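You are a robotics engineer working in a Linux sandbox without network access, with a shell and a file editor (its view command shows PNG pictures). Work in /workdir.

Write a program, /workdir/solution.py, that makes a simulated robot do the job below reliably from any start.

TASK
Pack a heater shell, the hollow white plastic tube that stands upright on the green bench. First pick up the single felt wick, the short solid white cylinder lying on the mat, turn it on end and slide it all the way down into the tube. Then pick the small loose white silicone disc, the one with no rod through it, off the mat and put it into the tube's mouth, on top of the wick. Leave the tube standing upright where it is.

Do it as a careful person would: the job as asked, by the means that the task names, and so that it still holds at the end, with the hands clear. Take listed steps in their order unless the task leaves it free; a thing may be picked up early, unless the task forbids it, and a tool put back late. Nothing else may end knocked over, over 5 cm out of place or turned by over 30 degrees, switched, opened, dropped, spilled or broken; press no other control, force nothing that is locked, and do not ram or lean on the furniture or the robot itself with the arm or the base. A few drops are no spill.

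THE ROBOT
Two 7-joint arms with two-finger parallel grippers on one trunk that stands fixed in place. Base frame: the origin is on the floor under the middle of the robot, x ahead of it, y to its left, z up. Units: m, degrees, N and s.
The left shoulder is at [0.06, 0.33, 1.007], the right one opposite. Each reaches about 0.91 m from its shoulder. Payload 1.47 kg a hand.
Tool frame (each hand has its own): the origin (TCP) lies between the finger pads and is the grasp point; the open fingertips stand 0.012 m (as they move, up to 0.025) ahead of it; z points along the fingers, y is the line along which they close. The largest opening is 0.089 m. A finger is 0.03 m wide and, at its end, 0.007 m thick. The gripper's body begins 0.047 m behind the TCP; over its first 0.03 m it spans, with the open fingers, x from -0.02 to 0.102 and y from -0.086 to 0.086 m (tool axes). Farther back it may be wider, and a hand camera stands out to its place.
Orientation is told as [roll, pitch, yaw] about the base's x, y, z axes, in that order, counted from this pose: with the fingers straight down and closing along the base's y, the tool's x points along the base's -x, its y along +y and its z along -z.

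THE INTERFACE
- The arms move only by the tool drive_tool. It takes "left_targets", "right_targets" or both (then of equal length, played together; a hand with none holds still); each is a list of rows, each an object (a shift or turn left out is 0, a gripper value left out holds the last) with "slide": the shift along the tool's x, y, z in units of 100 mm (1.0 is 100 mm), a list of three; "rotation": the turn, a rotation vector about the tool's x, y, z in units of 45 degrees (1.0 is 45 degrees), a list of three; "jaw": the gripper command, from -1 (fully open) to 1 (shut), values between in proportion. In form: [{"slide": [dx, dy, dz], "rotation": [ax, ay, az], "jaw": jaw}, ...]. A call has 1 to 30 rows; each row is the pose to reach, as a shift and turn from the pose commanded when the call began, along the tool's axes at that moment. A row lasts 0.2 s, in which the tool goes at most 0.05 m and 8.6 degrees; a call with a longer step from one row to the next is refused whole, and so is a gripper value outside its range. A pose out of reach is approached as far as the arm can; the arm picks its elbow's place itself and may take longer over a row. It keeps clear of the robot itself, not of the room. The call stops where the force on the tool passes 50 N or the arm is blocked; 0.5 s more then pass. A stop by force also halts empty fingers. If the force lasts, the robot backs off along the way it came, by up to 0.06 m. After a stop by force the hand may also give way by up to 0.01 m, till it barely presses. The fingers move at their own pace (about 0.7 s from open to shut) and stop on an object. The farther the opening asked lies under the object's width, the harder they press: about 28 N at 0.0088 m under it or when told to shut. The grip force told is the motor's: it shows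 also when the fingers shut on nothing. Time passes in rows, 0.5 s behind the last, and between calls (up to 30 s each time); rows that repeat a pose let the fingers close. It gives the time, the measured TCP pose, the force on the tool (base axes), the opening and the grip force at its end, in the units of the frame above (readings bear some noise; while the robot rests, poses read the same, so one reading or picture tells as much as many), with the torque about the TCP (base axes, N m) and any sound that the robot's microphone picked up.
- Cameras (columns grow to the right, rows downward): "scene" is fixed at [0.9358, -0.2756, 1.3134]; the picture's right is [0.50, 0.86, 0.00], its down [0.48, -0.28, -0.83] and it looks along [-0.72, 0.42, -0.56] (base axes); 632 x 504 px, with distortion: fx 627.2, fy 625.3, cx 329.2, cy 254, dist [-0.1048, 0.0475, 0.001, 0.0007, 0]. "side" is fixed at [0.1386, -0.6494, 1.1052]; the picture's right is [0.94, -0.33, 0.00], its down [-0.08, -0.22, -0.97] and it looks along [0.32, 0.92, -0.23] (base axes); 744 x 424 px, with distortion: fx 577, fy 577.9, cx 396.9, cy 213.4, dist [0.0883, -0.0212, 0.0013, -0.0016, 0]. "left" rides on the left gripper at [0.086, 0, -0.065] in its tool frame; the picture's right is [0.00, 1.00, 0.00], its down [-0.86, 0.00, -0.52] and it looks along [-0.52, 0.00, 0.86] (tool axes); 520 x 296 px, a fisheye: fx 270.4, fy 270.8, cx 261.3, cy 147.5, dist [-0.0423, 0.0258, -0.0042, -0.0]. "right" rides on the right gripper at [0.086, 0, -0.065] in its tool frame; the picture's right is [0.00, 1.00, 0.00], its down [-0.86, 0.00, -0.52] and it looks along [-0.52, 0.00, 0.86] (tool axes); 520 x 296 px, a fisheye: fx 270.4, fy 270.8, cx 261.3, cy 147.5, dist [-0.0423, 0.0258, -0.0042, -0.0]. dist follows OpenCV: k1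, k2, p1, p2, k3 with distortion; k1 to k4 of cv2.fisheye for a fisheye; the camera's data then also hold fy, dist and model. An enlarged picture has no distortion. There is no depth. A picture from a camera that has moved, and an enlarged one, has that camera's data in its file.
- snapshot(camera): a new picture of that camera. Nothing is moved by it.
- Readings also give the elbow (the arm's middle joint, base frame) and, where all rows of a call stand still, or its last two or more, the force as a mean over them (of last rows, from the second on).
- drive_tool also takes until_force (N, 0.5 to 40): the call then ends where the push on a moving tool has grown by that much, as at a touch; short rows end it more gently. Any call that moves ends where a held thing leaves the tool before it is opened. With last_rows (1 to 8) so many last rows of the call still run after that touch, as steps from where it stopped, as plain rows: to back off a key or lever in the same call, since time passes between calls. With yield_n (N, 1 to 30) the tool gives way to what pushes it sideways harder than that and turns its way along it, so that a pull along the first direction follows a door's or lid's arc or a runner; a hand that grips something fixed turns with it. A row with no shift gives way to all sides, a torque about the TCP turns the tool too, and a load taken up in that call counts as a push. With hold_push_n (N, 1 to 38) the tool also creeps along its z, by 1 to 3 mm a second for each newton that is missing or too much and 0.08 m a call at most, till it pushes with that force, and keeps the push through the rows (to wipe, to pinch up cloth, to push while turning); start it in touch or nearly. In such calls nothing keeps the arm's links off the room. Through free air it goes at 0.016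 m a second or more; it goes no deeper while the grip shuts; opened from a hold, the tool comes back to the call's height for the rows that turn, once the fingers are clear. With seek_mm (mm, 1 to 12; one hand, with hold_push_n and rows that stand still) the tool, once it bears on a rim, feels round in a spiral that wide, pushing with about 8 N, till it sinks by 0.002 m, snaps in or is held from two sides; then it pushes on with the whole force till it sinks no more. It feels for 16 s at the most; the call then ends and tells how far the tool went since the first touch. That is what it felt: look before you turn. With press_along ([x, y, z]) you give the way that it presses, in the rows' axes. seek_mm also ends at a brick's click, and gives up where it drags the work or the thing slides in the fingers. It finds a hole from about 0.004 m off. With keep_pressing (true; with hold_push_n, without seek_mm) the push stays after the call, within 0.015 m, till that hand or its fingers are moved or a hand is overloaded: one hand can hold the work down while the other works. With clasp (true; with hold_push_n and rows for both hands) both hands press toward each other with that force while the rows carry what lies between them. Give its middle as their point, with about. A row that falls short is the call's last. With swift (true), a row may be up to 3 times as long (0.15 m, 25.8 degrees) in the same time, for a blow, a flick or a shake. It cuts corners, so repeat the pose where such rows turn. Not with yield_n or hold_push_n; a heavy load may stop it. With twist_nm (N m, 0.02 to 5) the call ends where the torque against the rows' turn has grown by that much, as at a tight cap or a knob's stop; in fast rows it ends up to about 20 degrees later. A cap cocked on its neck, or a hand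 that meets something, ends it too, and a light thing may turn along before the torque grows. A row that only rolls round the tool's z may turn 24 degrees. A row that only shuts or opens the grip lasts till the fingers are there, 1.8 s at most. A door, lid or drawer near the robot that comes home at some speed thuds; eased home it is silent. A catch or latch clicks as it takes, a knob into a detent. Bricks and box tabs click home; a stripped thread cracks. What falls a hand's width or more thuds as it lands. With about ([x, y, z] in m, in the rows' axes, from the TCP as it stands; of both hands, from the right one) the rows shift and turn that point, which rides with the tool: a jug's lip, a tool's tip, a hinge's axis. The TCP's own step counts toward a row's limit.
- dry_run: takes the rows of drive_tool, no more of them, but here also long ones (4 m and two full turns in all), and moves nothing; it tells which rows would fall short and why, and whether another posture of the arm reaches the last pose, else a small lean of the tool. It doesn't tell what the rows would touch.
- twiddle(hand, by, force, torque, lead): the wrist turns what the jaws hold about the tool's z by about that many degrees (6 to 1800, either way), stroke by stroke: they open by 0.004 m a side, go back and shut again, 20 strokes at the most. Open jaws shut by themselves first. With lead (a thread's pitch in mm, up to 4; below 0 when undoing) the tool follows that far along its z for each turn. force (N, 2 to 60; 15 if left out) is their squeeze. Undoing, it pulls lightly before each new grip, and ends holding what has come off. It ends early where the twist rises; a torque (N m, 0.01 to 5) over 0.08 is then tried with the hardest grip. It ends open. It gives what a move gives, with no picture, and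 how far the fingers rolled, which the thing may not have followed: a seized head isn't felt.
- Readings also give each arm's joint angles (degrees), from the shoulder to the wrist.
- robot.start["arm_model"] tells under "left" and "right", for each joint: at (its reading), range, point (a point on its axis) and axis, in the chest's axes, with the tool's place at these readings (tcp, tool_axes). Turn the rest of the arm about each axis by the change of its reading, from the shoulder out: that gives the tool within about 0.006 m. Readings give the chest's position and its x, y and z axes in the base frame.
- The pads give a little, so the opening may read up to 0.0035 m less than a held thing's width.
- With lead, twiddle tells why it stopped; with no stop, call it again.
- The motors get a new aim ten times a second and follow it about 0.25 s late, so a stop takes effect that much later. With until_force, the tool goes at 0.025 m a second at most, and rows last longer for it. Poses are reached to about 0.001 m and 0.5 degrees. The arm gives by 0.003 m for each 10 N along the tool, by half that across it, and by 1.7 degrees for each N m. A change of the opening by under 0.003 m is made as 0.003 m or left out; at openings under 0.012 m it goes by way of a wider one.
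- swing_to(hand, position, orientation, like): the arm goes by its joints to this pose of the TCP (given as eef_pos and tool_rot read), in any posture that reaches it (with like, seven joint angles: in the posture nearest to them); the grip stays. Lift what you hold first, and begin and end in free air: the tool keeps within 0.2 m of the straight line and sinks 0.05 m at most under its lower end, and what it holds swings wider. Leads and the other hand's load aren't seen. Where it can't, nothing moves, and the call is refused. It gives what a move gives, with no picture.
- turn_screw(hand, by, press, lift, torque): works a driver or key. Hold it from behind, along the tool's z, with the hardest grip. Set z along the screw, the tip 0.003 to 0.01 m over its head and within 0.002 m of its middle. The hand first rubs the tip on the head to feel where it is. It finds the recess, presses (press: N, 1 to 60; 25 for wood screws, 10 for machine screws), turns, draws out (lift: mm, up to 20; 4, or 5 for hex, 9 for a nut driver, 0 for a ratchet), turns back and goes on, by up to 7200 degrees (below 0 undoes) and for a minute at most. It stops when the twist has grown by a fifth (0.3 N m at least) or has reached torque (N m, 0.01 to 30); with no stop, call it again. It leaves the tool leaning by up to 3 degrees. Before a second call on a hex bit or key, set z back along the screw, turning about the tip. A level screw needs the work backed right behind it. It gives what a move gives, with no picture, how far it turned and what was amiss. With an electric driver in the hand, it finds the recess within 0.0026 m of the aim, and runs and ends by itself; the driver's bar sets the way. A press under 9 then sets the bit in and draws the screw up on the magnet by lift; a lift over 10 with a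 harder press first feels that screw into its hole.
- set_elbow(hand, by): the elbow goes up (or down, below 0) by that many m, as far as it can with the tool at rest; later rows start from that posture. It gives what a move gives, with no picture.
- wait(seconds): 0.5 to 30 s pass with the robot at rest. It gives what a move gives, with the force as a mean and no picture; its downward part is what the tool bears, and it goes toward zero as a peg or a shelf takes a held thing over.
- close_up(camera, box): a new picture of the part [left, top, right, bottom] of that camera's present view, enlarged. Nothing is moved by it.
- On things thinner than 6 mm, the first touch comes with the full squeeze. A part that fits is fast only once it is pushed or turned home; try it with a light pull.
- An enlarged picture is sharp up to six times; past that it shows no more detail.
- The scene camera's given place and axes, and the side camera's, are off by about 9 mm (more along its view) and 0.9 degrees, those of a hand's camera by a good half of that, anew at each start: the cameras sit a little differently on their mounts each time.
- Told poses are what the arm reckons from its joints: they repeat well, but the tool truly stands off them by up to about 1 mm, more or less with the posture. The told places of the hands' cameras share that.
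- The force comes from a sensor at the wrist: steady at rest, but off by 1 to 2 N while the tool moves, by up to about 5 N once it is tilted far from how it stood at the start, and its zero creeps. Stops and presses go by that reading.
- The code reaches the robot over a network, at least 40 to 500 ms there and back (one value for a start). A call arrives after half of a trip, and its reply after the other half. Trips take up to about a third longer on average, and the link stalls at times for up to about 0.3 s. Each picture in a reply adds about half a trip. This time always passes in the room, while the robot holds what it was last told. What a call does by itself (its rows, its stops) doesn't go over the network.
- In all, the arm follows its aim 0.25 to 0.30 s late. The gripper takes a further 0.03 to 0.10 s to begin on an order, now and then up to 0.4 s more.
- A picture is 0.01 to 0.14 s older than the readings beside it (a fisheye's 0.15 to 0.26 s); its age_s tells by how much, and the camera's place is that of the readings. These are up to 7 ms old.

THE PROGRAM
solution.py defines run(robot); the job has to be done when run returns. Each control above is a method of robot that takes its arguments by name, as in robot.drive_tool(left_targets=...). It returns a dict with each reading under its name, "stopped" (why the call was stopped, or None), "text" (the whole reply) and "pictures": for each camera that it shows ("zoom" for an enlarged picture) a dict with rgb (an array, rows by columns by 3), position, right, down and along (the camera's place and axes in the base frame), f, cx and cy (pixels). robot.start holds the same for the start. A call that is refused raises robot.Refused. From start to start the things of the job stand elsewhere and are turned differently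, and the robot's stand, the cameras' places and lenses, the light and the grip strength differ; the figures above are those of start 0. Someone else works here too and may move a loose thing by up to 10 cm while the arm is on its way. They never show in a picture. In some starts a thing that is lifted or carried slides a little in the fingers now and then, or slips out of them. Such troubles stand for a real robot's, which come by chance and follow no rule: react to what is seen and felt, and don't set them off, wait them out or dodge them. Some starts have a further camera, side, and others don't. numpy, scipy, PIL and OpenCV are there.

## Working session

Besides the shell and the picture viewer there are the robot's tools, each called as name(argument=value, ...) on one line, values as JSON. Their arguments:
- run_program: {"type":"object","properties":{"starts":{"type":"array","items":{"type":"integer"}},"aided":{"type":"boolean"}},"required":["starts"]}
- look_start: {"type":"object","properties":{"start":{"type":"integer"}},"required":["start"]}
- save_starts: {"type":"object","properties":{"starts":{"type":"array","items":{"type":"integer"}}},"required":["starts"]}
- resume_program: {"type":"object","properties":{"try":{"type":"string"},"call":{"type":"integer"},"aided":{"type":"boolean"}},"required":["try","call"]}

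Start 0 reads:
time: 0.0
left_eef_pos: [0.423, 0.1882, 1.0417]
left_tool_rot: [0.0, -0.1, 0.1]
left_contact_force: [0.0, 0.0, 0.0]
left_wrist_torque: [0.0, 0.0, 0.0]
left_width: 0.0889
left_finger_force: 0.1
left_joint angles: [95.9, -39.0, -56.0, 120.4, -31.6, 84.8, -129.9]
left_elbow: [0.1201, 0.4858, 1.2529]
right_eef_pos: [0.3766, -0.1069, 1.0956]
right_tool_rot: [-0.1, -0.1, 0.1]
right_contact_force: [0.0, 0.0, 0.0]
right_wrist_torque: [0.0, 0.0, 0.0]
right_width: 0.0889
right_finger_force: 0.1
right_joint angles: [54.5, -18.3, -15.9, 113.6, -5.1, 84.1, -140.1]
right_elbow: [0.046, -0.3739, 1.301]
chest position: [0.0002, -0.0, 1.007]
chest axes: [[1.0, 0.0004, 0.0], [-0.0004, 1.0, 0.0], [0.0, 0.0, 1.0]]
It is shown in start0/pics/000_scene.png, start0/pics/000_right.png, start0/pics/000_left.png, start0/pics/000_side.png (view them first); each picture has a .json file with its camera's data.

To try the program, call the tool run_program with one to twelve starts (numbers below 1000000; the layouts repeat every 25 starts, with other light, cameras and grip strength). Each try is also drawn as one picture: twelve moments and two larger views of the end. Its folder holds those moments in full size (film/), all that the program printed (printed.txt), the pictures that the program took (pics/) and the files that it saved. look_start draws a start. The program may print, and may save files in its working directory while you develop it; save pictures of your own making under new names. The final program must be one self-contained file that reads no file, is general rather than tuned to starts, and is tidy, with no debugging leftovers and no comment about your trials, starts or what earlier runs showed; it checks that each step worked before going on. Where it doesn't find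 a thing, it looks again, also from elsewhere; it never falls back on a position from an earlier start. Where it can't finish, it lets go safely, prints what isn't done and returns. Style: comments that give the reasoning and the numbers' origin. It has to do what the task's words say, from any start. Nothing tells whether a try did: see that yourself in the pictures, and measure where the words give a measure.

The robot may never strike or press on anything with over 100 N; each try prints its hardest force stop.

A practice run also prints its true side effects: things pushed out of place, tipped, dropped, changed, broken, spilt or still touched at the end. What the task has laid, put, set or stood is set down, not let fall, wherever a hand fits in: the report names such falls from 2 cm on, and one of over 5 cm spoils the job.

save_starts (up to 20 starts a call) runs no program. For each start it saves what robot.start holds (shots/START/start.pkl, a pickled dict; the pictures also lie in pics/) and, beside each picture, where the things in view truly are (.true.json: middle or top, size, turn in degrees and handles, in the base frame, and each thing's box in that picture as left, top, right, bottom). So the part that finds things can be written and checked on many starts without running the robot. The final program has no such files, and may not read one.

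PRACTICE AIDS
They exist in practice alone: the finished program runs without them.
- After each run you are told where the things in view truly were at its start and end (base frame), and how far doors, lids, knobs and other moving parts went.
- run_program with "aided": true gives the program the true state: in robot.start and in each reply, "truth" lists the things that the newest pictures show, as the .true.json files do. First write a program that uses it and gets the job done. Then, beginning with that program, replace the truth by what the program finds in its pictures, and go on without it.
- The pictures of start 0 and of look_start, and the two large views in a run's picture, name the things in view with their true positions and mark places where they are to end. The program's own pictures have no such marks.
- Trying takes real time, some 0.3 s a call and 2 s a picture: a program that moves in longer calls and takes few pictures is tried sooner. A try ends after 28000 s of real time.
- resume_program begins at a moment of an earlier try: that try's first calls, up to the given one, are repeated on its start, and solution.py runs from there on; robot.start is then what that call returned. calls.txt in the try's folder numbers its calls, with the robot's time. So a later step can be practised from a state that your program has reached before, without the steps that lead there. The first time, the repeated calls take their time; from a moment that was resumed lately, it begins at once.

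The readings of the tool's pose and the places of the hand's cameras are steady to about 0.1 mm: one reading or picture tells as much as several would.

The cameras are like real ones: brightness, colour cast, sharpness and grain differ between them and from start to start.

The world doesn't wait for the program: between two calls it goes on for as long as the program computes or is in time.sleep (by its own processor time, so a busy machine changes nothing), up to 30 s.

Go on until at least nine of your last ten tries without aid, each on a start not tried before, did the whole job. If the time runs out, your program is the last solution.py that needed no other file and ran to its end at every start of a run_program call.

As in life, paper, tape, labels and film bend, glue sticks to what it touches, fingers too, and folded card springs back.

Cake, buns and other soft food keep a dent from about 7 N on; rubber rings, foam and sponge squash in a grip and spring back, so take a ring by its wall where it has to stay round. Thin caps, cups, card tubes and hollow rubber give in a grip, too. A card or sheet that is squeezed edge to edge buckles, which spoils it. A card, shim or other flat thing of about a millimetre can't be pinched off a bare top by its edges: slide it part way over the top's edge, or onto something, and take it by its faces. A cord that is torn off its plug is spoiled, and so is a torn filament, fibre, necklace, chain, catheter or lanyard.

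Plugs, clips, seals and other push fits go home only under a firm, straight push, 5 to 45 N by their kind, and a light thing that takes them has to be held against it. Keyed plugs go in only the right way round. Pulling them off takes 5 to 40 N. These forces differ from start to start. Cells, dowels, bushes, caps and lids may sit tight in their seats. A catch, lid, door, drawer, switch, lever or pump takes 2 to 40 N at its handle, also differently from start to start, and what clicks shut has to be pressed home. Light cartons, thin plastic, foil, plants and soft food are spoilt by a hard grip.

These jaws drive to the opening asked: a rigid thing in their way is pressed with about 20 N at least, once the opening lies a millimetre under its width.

```bash
cd /workdir; ls -laR . | head -50; cat start0/pics/*.json; nproc; python3 -c "import cv2, scipy, numpy; print(cv2.__version__, scipy.__version__, numpy.__version__)"; pip list 2>/dev/null
```

```text
.:
total 16
drwxr-xr-x  4 agent agent 4096 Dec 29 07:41 .
drwxr-xr-x 22 root  root  4096 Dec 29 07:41 ..
drwxr-xr-x  2 agent agent 4096 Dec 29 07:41 pics
drwxr-xr-x  3 agent agent 4096 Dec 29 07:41 start0

./pics:
total 8
drwxr-xr-x 2 agent agent 4096 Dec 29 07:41 .
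drwxr-xr-x 4 agent agent 4096 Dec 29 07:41 ..

./start0:
total 12
drwxr-xr-x 3 agent agent 4096 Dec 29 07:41 .
drwxr-xr-x 4 agent agent 4096 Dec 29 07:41 ..
drwxr-xr-x 2 agent agent 4096 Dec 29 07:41 pics

./start0/pics:
total 1292
drwxr-xr-x 2 agent agent   4096 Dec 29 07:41 .
drwxr-xr-x 3 agent agent   4096 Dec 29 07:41 ..
-rw-r--r-- 1 agent agent    272 Jan  1  1970 000_left.json
-rw-r--r-- 1 agent agent 205513 Jan  1  1970 000_left.png
-rw-r--r-- 1 agent agent    270 Jan  1  1970 000_right.json
-rw-r--r-- 1 agent agent 210556 Jan  1  1970 000_right.png
-rw-r--r-- 1 agent agent    273 Jan  1  1970 000_scene.json
-rw-r--r-- 1 agent agent 409316 Jan  1  1970 000_scene.png
-rw-r--r-- 1 agent agent    276 Jan  1  1970 000_side.json
-rw-r--r-- 1 agent agent 464578 Jan  1  1970 000_side.png
{"position": [0.3364, 0.1876, 1.1064], "right": [-0.0013, 1.0, -0.0016], "down": [0.8549, 0.0019, 0.5188], "along": [0.5188, -0.0006, -0.8549], "f": 270.4, "cx": 261.3, "cy": 147.5, "fy": 270.8, "dist": [-0.0423, 0.0258, -0.0042, -0.0], "model": "fisheye", "age_s": 0.229}{"position": [0.2901, -0.1073, 1.1596], "right": [-0.0012, 1.0, -0.0024], "down": [0.855, 0.0023, 0.5188], "along": [0.5188, -0.0014, -0.855], "f": 270.4, "cx": 261.3, "cy": 147.5, "fy": 270.8, "dist": [-0.0423, 0.0258, -0.0042, -0.0], "model": "fisheye", "age_s": 0.22}{"position": [0.9358, -0.2756, 1.3134], "right": [0.5034, 0.8641, 0.0], "down": [0.4838, -0.2819, -0.8285], "along": [-0.7159, 0.4171, -0.56], "f": 627.2, "cx": 329.2, "cy": 254.0, "fy": 625.3, "dist": [-0.1048, 0.0475, 0.001, 0.0007, 0], "model": "radial", "age_s": 0.128}{"position": [0.1386, -0.6494, 1.1052], "right": [0.9446, -0.3282, 0.0], "down": [-0.076, -0.2189, -0.9728], "along": [0.3193, 0.9189, -0.2317], "f": 577.0, "cx": 396.9, "cy": 213.4, "fy":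 577.9, "dist": [0.0883, -0.0212, 0.0013, -0.0016, 0], "model": "radial", "age_s": 0.12}2
4.12.0 1.16.1 2.3.5
```

View /workdir/start0/pics/000_scene.png

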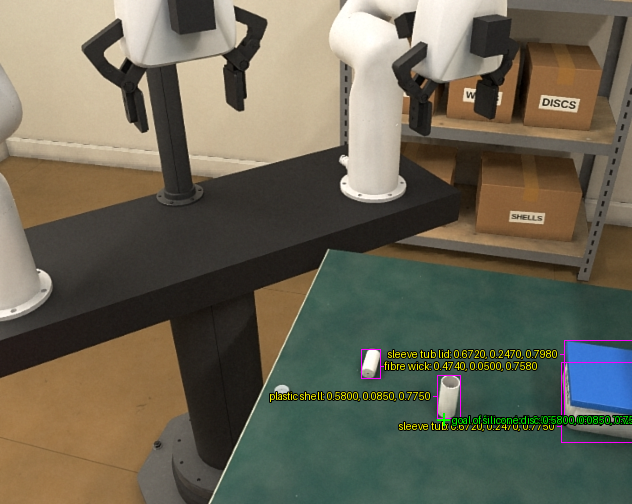

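View /workdir/start0/pics/000_right.png

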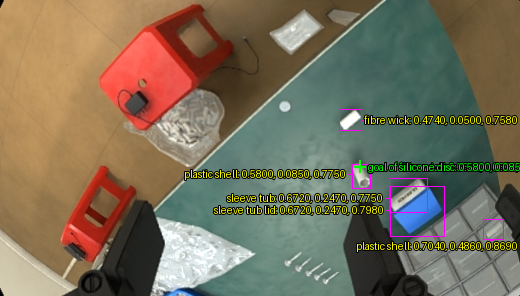

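View /workdir/start0/pics/000_left.png

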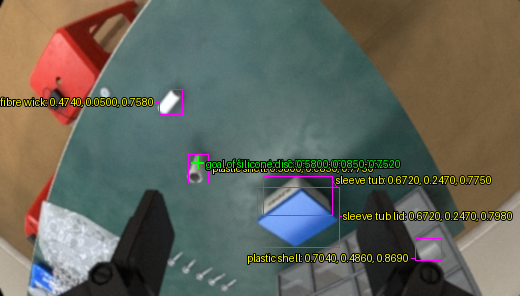

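View /workdir/start0/pics/000_side.png

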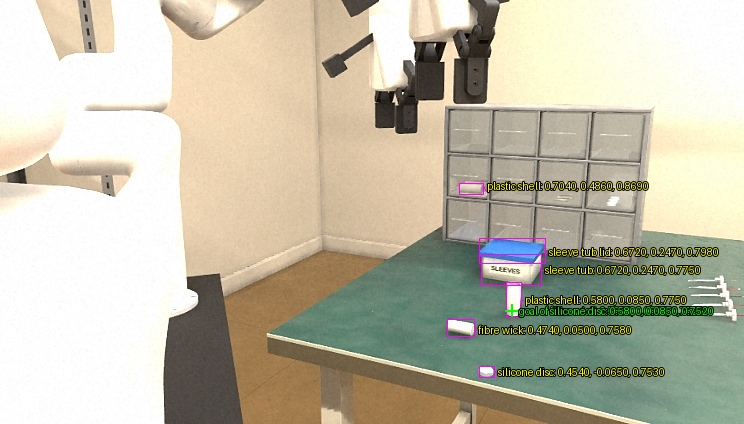

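save_starts(starts=[0,1,2,3,4,5,6,7,8,9,10,11,12,13,14,15,16,17,18,19])

```text
shots/0: start.pkl, pics/000_scene.true.json, pics/000_right.true.json, pics/000_left.true.json, pics/000_side.true.json
shots/1: start.pkl, pics/000_scene.true.json, pics/000_right.true.json, pics/000_left.true.json, pics/000_side.true.json
shots/2: start.pkl, pics/000_scene.true.json, pics/000_right.true.json, pics/000_left.true.json, pics/000_side.true.json
shots/3: start.pkl, pics/000_scene.true.json, pics/000_right.true.json, pics/000_left.true.json, pics/000_side.true.json
shots/4: start.pkl, pics/000_scene.true.json, pics/000_right.true.json, pics/000_left.true.json, pics/000_side.true.json
shots/5: start.pkl, pics/000_scene.true.json, pics/000_right.true.json, pics/000_left.true.json, pics/000_side.true.json
shots/6: start.pkl, pics/000_scene.true.json, pics/000_right.true.json, pics/000_left.true.json, pics/000_side.true.json
shots/7: start.pkl, pics/000_scene.true.json, pics/000_right.true.json, pics/000_left.true.json, pics/000_side.true.json
shots/8: start.pkl, pics/000_scene.true.json, pics/000_right.true.json, pics/000_left.true.json, pics/000_side.true.json
shots/9: start.pkl, pics/000_scene.true.json, pics/000_right.true.json, pics/000_left.true.json, pics/000_side.true.json
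shots/10: start.pkl, pics/000_scene.true.json, pics/000_right.true.json, pics/000_left.true.json, pics/000_side.true.json
shots/11: start.pkl, pics/000_scene.true.json, pics/000_right.true.json, pics/000_left.true.json, pics/000_side.true.json
shots/12: start.pkl, pics/000_scene.true.json, pics/000_right.true.json, pics/000_left.true.json, pics/000_side.true.json
shots/13: start.pkl, pics/000_scene.true.json, pics/000_right.true.json, pics/000_left.true.json, pics/000_side.true.json
shots/14: start.pkl, pics/000_scene.true.json, pics/000_right.true.json, pics/000_left.true.json, pics/000_side.true.json
shots/15: start.pkl, pics/000_scene.true.json, pics/000_right.true.json, pics/000_left.true.json, pics/000_side.true.json
shots/16: start.pkl, pics/000_scene.true.json, pics/000_right.true.json, pics/000_left.true.json, pics/000_side.true.json
shots/17: start.pkl, pics/000_scene.true.json, pics/000_right.true.json, pics/000_left.true.json, pics/000_side.true.json
shots/18: start.pkl, pics/000_scene.true.json, pics/000_right.true.json, pics/000_left.true.json, pics/000_side.true.json
shots/19: start.pkl, pics/000_scene.true.json, pics/000_right.true.json, pics/000_left.true.json, pics/000_side.true.json
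```

```bash
cd /workdir; ls -R shots | head -40; cat shots/0/pics/*.true.json
```

```text
shots:
0
1
10
11
12
13
14
15
16
17
18
19
2
3
4
5
6
7
8
9

shots/0:
pics
start.pkl

shots/0/pics:
000_left.json
000_left.png
000_left.true.json
000_right.json
000_right.png
000_right.true.json
000_scene.json
000_scene.png
000_scene.true.json
000_side.json
000_side.png
000_side.true.json

{"time_s": 0.0, "things": [{"name": "fibre wick", "centre": [0.474, 0.05, 0.758], "size": [0.017, 0.017, 0.036], "yaw": 45.0, "tilt": 90, "foot_top_z": [0.749, 0.768], "box": [159, 89, 182, 114]}, {"name": "first shell bore", "top": [0.58, 0.085, 0.752], "size": [0.019, 0.019], "yaw": -45.0}, {"name": "silicone disc", "centre": [0.454, -0.065, 0.753], "size": [0.018, 0.018, 0.005], "yaw": -70.0, "tilt": 0, "foot_top_z": [0.75, 0.755]}, {"name": "plastic shell", "centre": [0.58, 0.085, 0.775], "size": [0.021, 0.02, 0.05], "yaw": -45.0, "tilt": 0, "foot_top_z": [0.75, 0.8], "box": [188, 154, 208, 183]}, {"name": "sleeve tub lid", "centre": [0.672, 0.247, 0.798], "size": [0.098, 0.098, 0.01], "yaw": -44.0, "tilt": 0, "foot_top_z": [0.793, 0.803], "box": [257, 187, 339, 247]}, {"name": "sleeve tub", "centre": [0.672, 0.247, 0.775], "size": [0.09, 0.09, 0.05], "yaw": -44.0, "tilt": 0, "foot_top_z": [0.75, 0.8], "box": [263, 176, 332, 215]}, {"name": "plastic shell", "centre": [0.704, 0.486, 0.869], "size": [0.021, 0.02, 0.05], "yaw": 45.0, "tilt": 90, "foot_top_z": [0.859, 0.879], "box": [415, 238, 441, 260]}]}{"time_s": 0.0, "things": [{"name": "fibre wick", "centre": [0.474, 0.05, 0.758], "size": [0.017, 0.017, 0.036], "yaw": 45.0, "tilt": 90, "foot_top_z": [0.749, 0.768], "box": [339, 109, 361, 130]}, {"name": "first shell bore", "top": [0.58, 0.085, 0.752], "size": [0.019, 0.019], "yaw": -45.0}, {"name":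 "silicone disc", "centre": [0.454, -0.065, 0.753], "size": [0.018, 0.018, 0.005], "yaw": -70.0, "tilt": 0, "foot_top_z": [0.75, 0.755]}, {"name": "plastic shell", "centre": [0.58, 0.085, 0.775], "size": [0.021, 0.02, 0.05], "yaw": -45.0, "tilt": 0, "foot_top_z": [0.75, 0.8], "box": [352, 164, 370, 188]}, {"name": "sleeve tub lid", "centre": [0.672, 0.247, 0.798], "size": [0.098, 0.098, 0.01], "yaw": -44.0, "tilt": 0, "foot_top_z": [0.793, 0.803], "box": [390, 186, 444, 236]}, {"name": "sleeve tub", "centre": [0.672, 0.247, 0.775], "size": [0.09, 0.09, 0.05], "yaw": -44.0, "tilt": 0, "foot_top_z": [0.75, 0.8], "box": [389, 178, 427, 212]}, {"name": "plastic shell", "centre": [0.704, 0.486, 0.869], "size": [0.021, 0.02, 0.05], "yaw": 45.0, "tilt": 90, "foot_top_z": [0.859, 0.879], "box": [483, 219, 503, 239]}]}{"time_s": 0.0, "things": [{"name": "fibre wick", "centre": [0.474, 0.05, 0.758], "size": [0.017, 0.017, 0.036], "yaw": 45.0, "tilt": 90, "foot_top_z": [0.749, 0.768], "box": [361, 349, 380, 378]}, {"name": "first shell bore", "top": [0.58, 0.085, 0.752], "size": [0.019, 0.019], "yaw": -45.0}, {"name": "silicone disc", "centre": [0.454, -0.065, 0.753], "size": [0.018, 0.018, 0.005], "yaw": -70.0, "tilt": 0, "foot_top_z": [0.75, 0.755]}, {"name": "plastic shell", "centre": [0.58, 0.085, 0.775], "size": [0.021, 0.02, 0.05], "yaw": -45.0, "tilt": 0, "foot_top_z": [0.75, 0.8], "box": [437, 375, 460, 418]}, {"name": "sleeve tub lid", "centre": [0.672, 0.247, 0.798], "size": [0.098, 0.098, 0.01], "yaw": -44.0, "tilt": 0, "foot_top_z": [0.793, 0.803], "box": [564, 340, 666, 422]}, {"name": "sleeve tub", "centre": [0.672, 0.247, 0.775], "size": [0.09, 0.09, 0.05], "yaw": -44.0, "tilt": 0, "foot_top_z": [0.75, 0.8], "box": [561, 362, 656, 442]}, {"name": "plastic shell", "centre":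 [0.704, 0.486, 0.869], "size": [0.021, 0.02, 0.05], "yaw": 45.0, "tilt": 90, "foot_top_z": [0.859, 0.879]}]}{"time_s": 0.0, "things": [{"name": "fibre wick", "centre": [0.474, 0.05, 0.758], "size": [0.017, 0.017, 0.036], "yaw": 45.0, "tilt": 90, "foot_top_z": [0.749, 0.768], "box": [447, 319, 474, 336]}, {"name": "first shell bore", "top": [0.58, 0.085, 0.752], "size": [0.019, 0.019], "yaw": -45.0}, {"name": "silicone disc", "centre": [0.454, -0.065, 0.753], "size": [0.018, 0.018, 0.005], "yaw": -70.0, "tilt": 0, "foot_top_z": [0.75, 0.755], "box": [479, 366, 494, 377]}, {"name": "plastic shell", "centre": [0.58, 0.085, 0.775], "size": [0.021, 0.02, 0.05], "yaw": -45.0, "tilt": 0, "foot_top_z": [0.75, 0.8], "box": [506, 282, 521, 317]}, {"name": "sleeve tub lid", "centre": [0.672, 0.247, 0.798], "size": [0.098, 0.098, 0.01], "yaw": -44.0, "tilt": 0, "foot_top_z": [0.793, 0.803], "box": [479, 238, 545, 263]}, {"name": "sleeve tub", "centre": [0.672, 0.247, 0.775], "size": [0.09, 0.09, 0.05], "yaw": -44.0, "tilt": 0, "foot_top_z": [0.75, 0.8], "box": [481, 254, 541, 285]}, {"name": "plastic shell", "centre": [0.704, 0.486, 0.869], "size": [0.021, 0.02, 0.05], "yaw": 45.0, "tilt": 90, "foot_top_z": [0.859, 0.879], "box": [459, 183, 483, 194]}]}
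```

save_starts(starts=[20,21,22,23,24,25,26,27,28,29,30,31,32,33,34,35,36,37,38,39])

```text
shots/20: start.pkl, pics/000_scene.true.json, pics/000_right.true.json, pics/000_left.true.json, pics/000_side.true.json
shots/21: start.pkl, pics/000_scene.true.json, pics/000_right.true.json, pics/000_left.true.json, pics/000_side.true.json
shots/22: start.pkl, pics/000_scene.true.json, pics/000_right.true.json, pics/000_left.true.json, pics/000_side.true.json
shots/23: start.pkl, pics/000_scene.true.json, pics/000_right.true.json, pics/000_left.true.json, pics/000_side.true.json
shots/24: start.pkl, pics/000_scene.true.json, pics/000_right.true.json, pics/000_left.true.json, pics/000_side.true.json
shots/25: start.pkl, pics/000_scene.true.json, pics/000_right.true.json, pics/000_left.true.json, pics/000_side.true.json
shots/26: start.pkl, pics/000_scene.true.json, pics/000_right.true.json, pics/000_left.true.json, pics/000_side.true.json
shots/27: start.pkl, pics/000_scene.true.json, pics/000_right.true.json, pics/000_left.true.json, pics/000_side.true.json
shots/28: start.pkl, pics/000_scene.true.json, pics/000_right.true.json, pics/000_left.true.json, pics/000_side.true.json
shots/29: start.pkl, pics/000_scene.true.json, pics/000_right.true.json, pics/000_left.true.json, pics/000_side.true.json
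shots/30: start.pkl, pics/000_scene.true.json, pics/000_right.true.json, pics/000_left.true.json, pics/000_side.true.json
shots/31: start.pkl, pics/000_scene.true.json, pics/000_right.true.json, pics/000_left.true.json, pics/000_side.true.json
shots/32: start.pkl, pics/000_scene.true.json, pics/000_right.true.json, pics/000_left.true.json, pics/000_side.true.json
shots/33: start.pkl, pics/000_scene.true.json, pics/000_right.true.json, pics/000_left.true.json, pics/000_side.true.json
shots/34: start.pkl, pics/000_scene.true.json, pics/000_right.true.json, pics/000_left.true.json, pics/000_side.true.json
shots/35: start.pkl, pics/000_scene.true.json, pics/000_right.true.json, pics/000_left.true.json, pics/000_side.true.json
shots/36: start.pkl, pics/000_scene.true.json, pics/000_right.true.json, pics/000_left.true.json, pics/000_side.true.json
shots/37: start.pkl, pics/000_scene.true.json, pics/000_right.true.json, pics/000_left.true.json, pics/000_side.true.json
shots/38: start.pkl, pics/000_scene.true.json, pics/000_right.true.json, pics/000_left.true.json, pics/000_side.true.json
shots/39: start.pkl, pics/000_scene.true.json, pics/000_right.true.json, pics/000_left.true.json, pics/000_side.true.json
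```

```bash
cd /workdir; cat > /tmp/ls.py <<'E'
import json,glob,pickle,os
for s in range(40):
    th={}
    for f in glob.glob(f'shots/{s}/pics/*.true.json'):
        for t in json.load(open(f))['things']:
            th[(t['name'],tuple(t.get('centre',t.get('top'))))]=t
    st=pickle.load(open(f'shots/{s}/start.pkl','rb'))
    print(s, list(st['pictures']), st['left_eef_pos'], st['right_eef_pos'], st['chest position'] if 'chest position' in st else '')
    for k,t in sorted(th.items()):
        if 'tub' in k[0]: continue
        print('   ',k,t['size'],t.get('yaw'),t.get('tilt'),t.get('foot_top_z'))
st=pickle.load(open('shots/0/start.pkl','rb'))
for k,v in st.items():
    if k!='pictures': print(k,repr(v))
print({k:(v if k!='rgb' else v.shape) for k,v in st['pictures']['left'].items()})
E
python3 /tmp/ls.py
```

```text
0 ['scene', 'right', 'left', 'side'] [0.423, 0.1882, 1.0417] [0.3766, -0.1069, 1.0956] [0.0002, -0.0, 1.007]
    ('fibre wick', (0.474, 0.05, 0.758)) [0.017, 0.017, 0.036] 45.0 90 [0.749, 0.768]
    ('first shell bore', (0.58, 0.085, 0.752)) [0.019, 0.019] -45.0 None None
    ('plastic shell', (0.58, 0.085, 0.775)) [0.021, 0.02, 0.05] -45.0 0 [0.75, 0.8]
    ('plastic shell', (0.704, 0.486, 0.869)) [0.021, 0.02, 0.05] 45.0 90 [0.859, 0.879]
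    ('silicone disc', (0.454, -0.065, 0.753)) [0.018, 0.018, 0.005] -70.0 0 [0.75, 0.755]
1 ['scene', 'right', 'left', 'side'] [0.3745, 0.1151, 1.1032] [0.4219, -0.1901, 1.0526] [0.0001, -0.0001, 1.0071]
    ('fibre wick', (0.509, 0.014, 0.758)) [0.017, 0.017, 0.036] 45.0 90 [0.749, 0.768]
    ('first shell bore', (0.615, 0.05, 0.752)) [0.019, 0.019] -45.0 None None
    ('plastic shell', (0.615, 0.05, 0.775)) [0.021, 0.02, 0.05] -45.0 0 [0.75, 0.8]
2 ['scene', 'right', 'left', 'side'] [0.4398, 0.1419, 1.0156] [0.411, -0.2134, 1.0898] [0.0001, -0.0001, 1.0069]
    ('fibre wick', (0.509, -0.056, 0.758)) [0.017, 0.017, 0.036] 45.0 90 [0.749, 0.768]
    ('first shell bore', (0.615, -0.021, 0.752)) [0.019, 0.019] -45.0 None NoneTraceback (most recent call last):
  File "/tmp/ls.py", line 11, in <module>
    print('   ',k,t['size'],t.get('yaw'),t.get('tilt'),t.get('foot_top_z'))
                  ~^^^^^^^^
KeyError: 'size'
```

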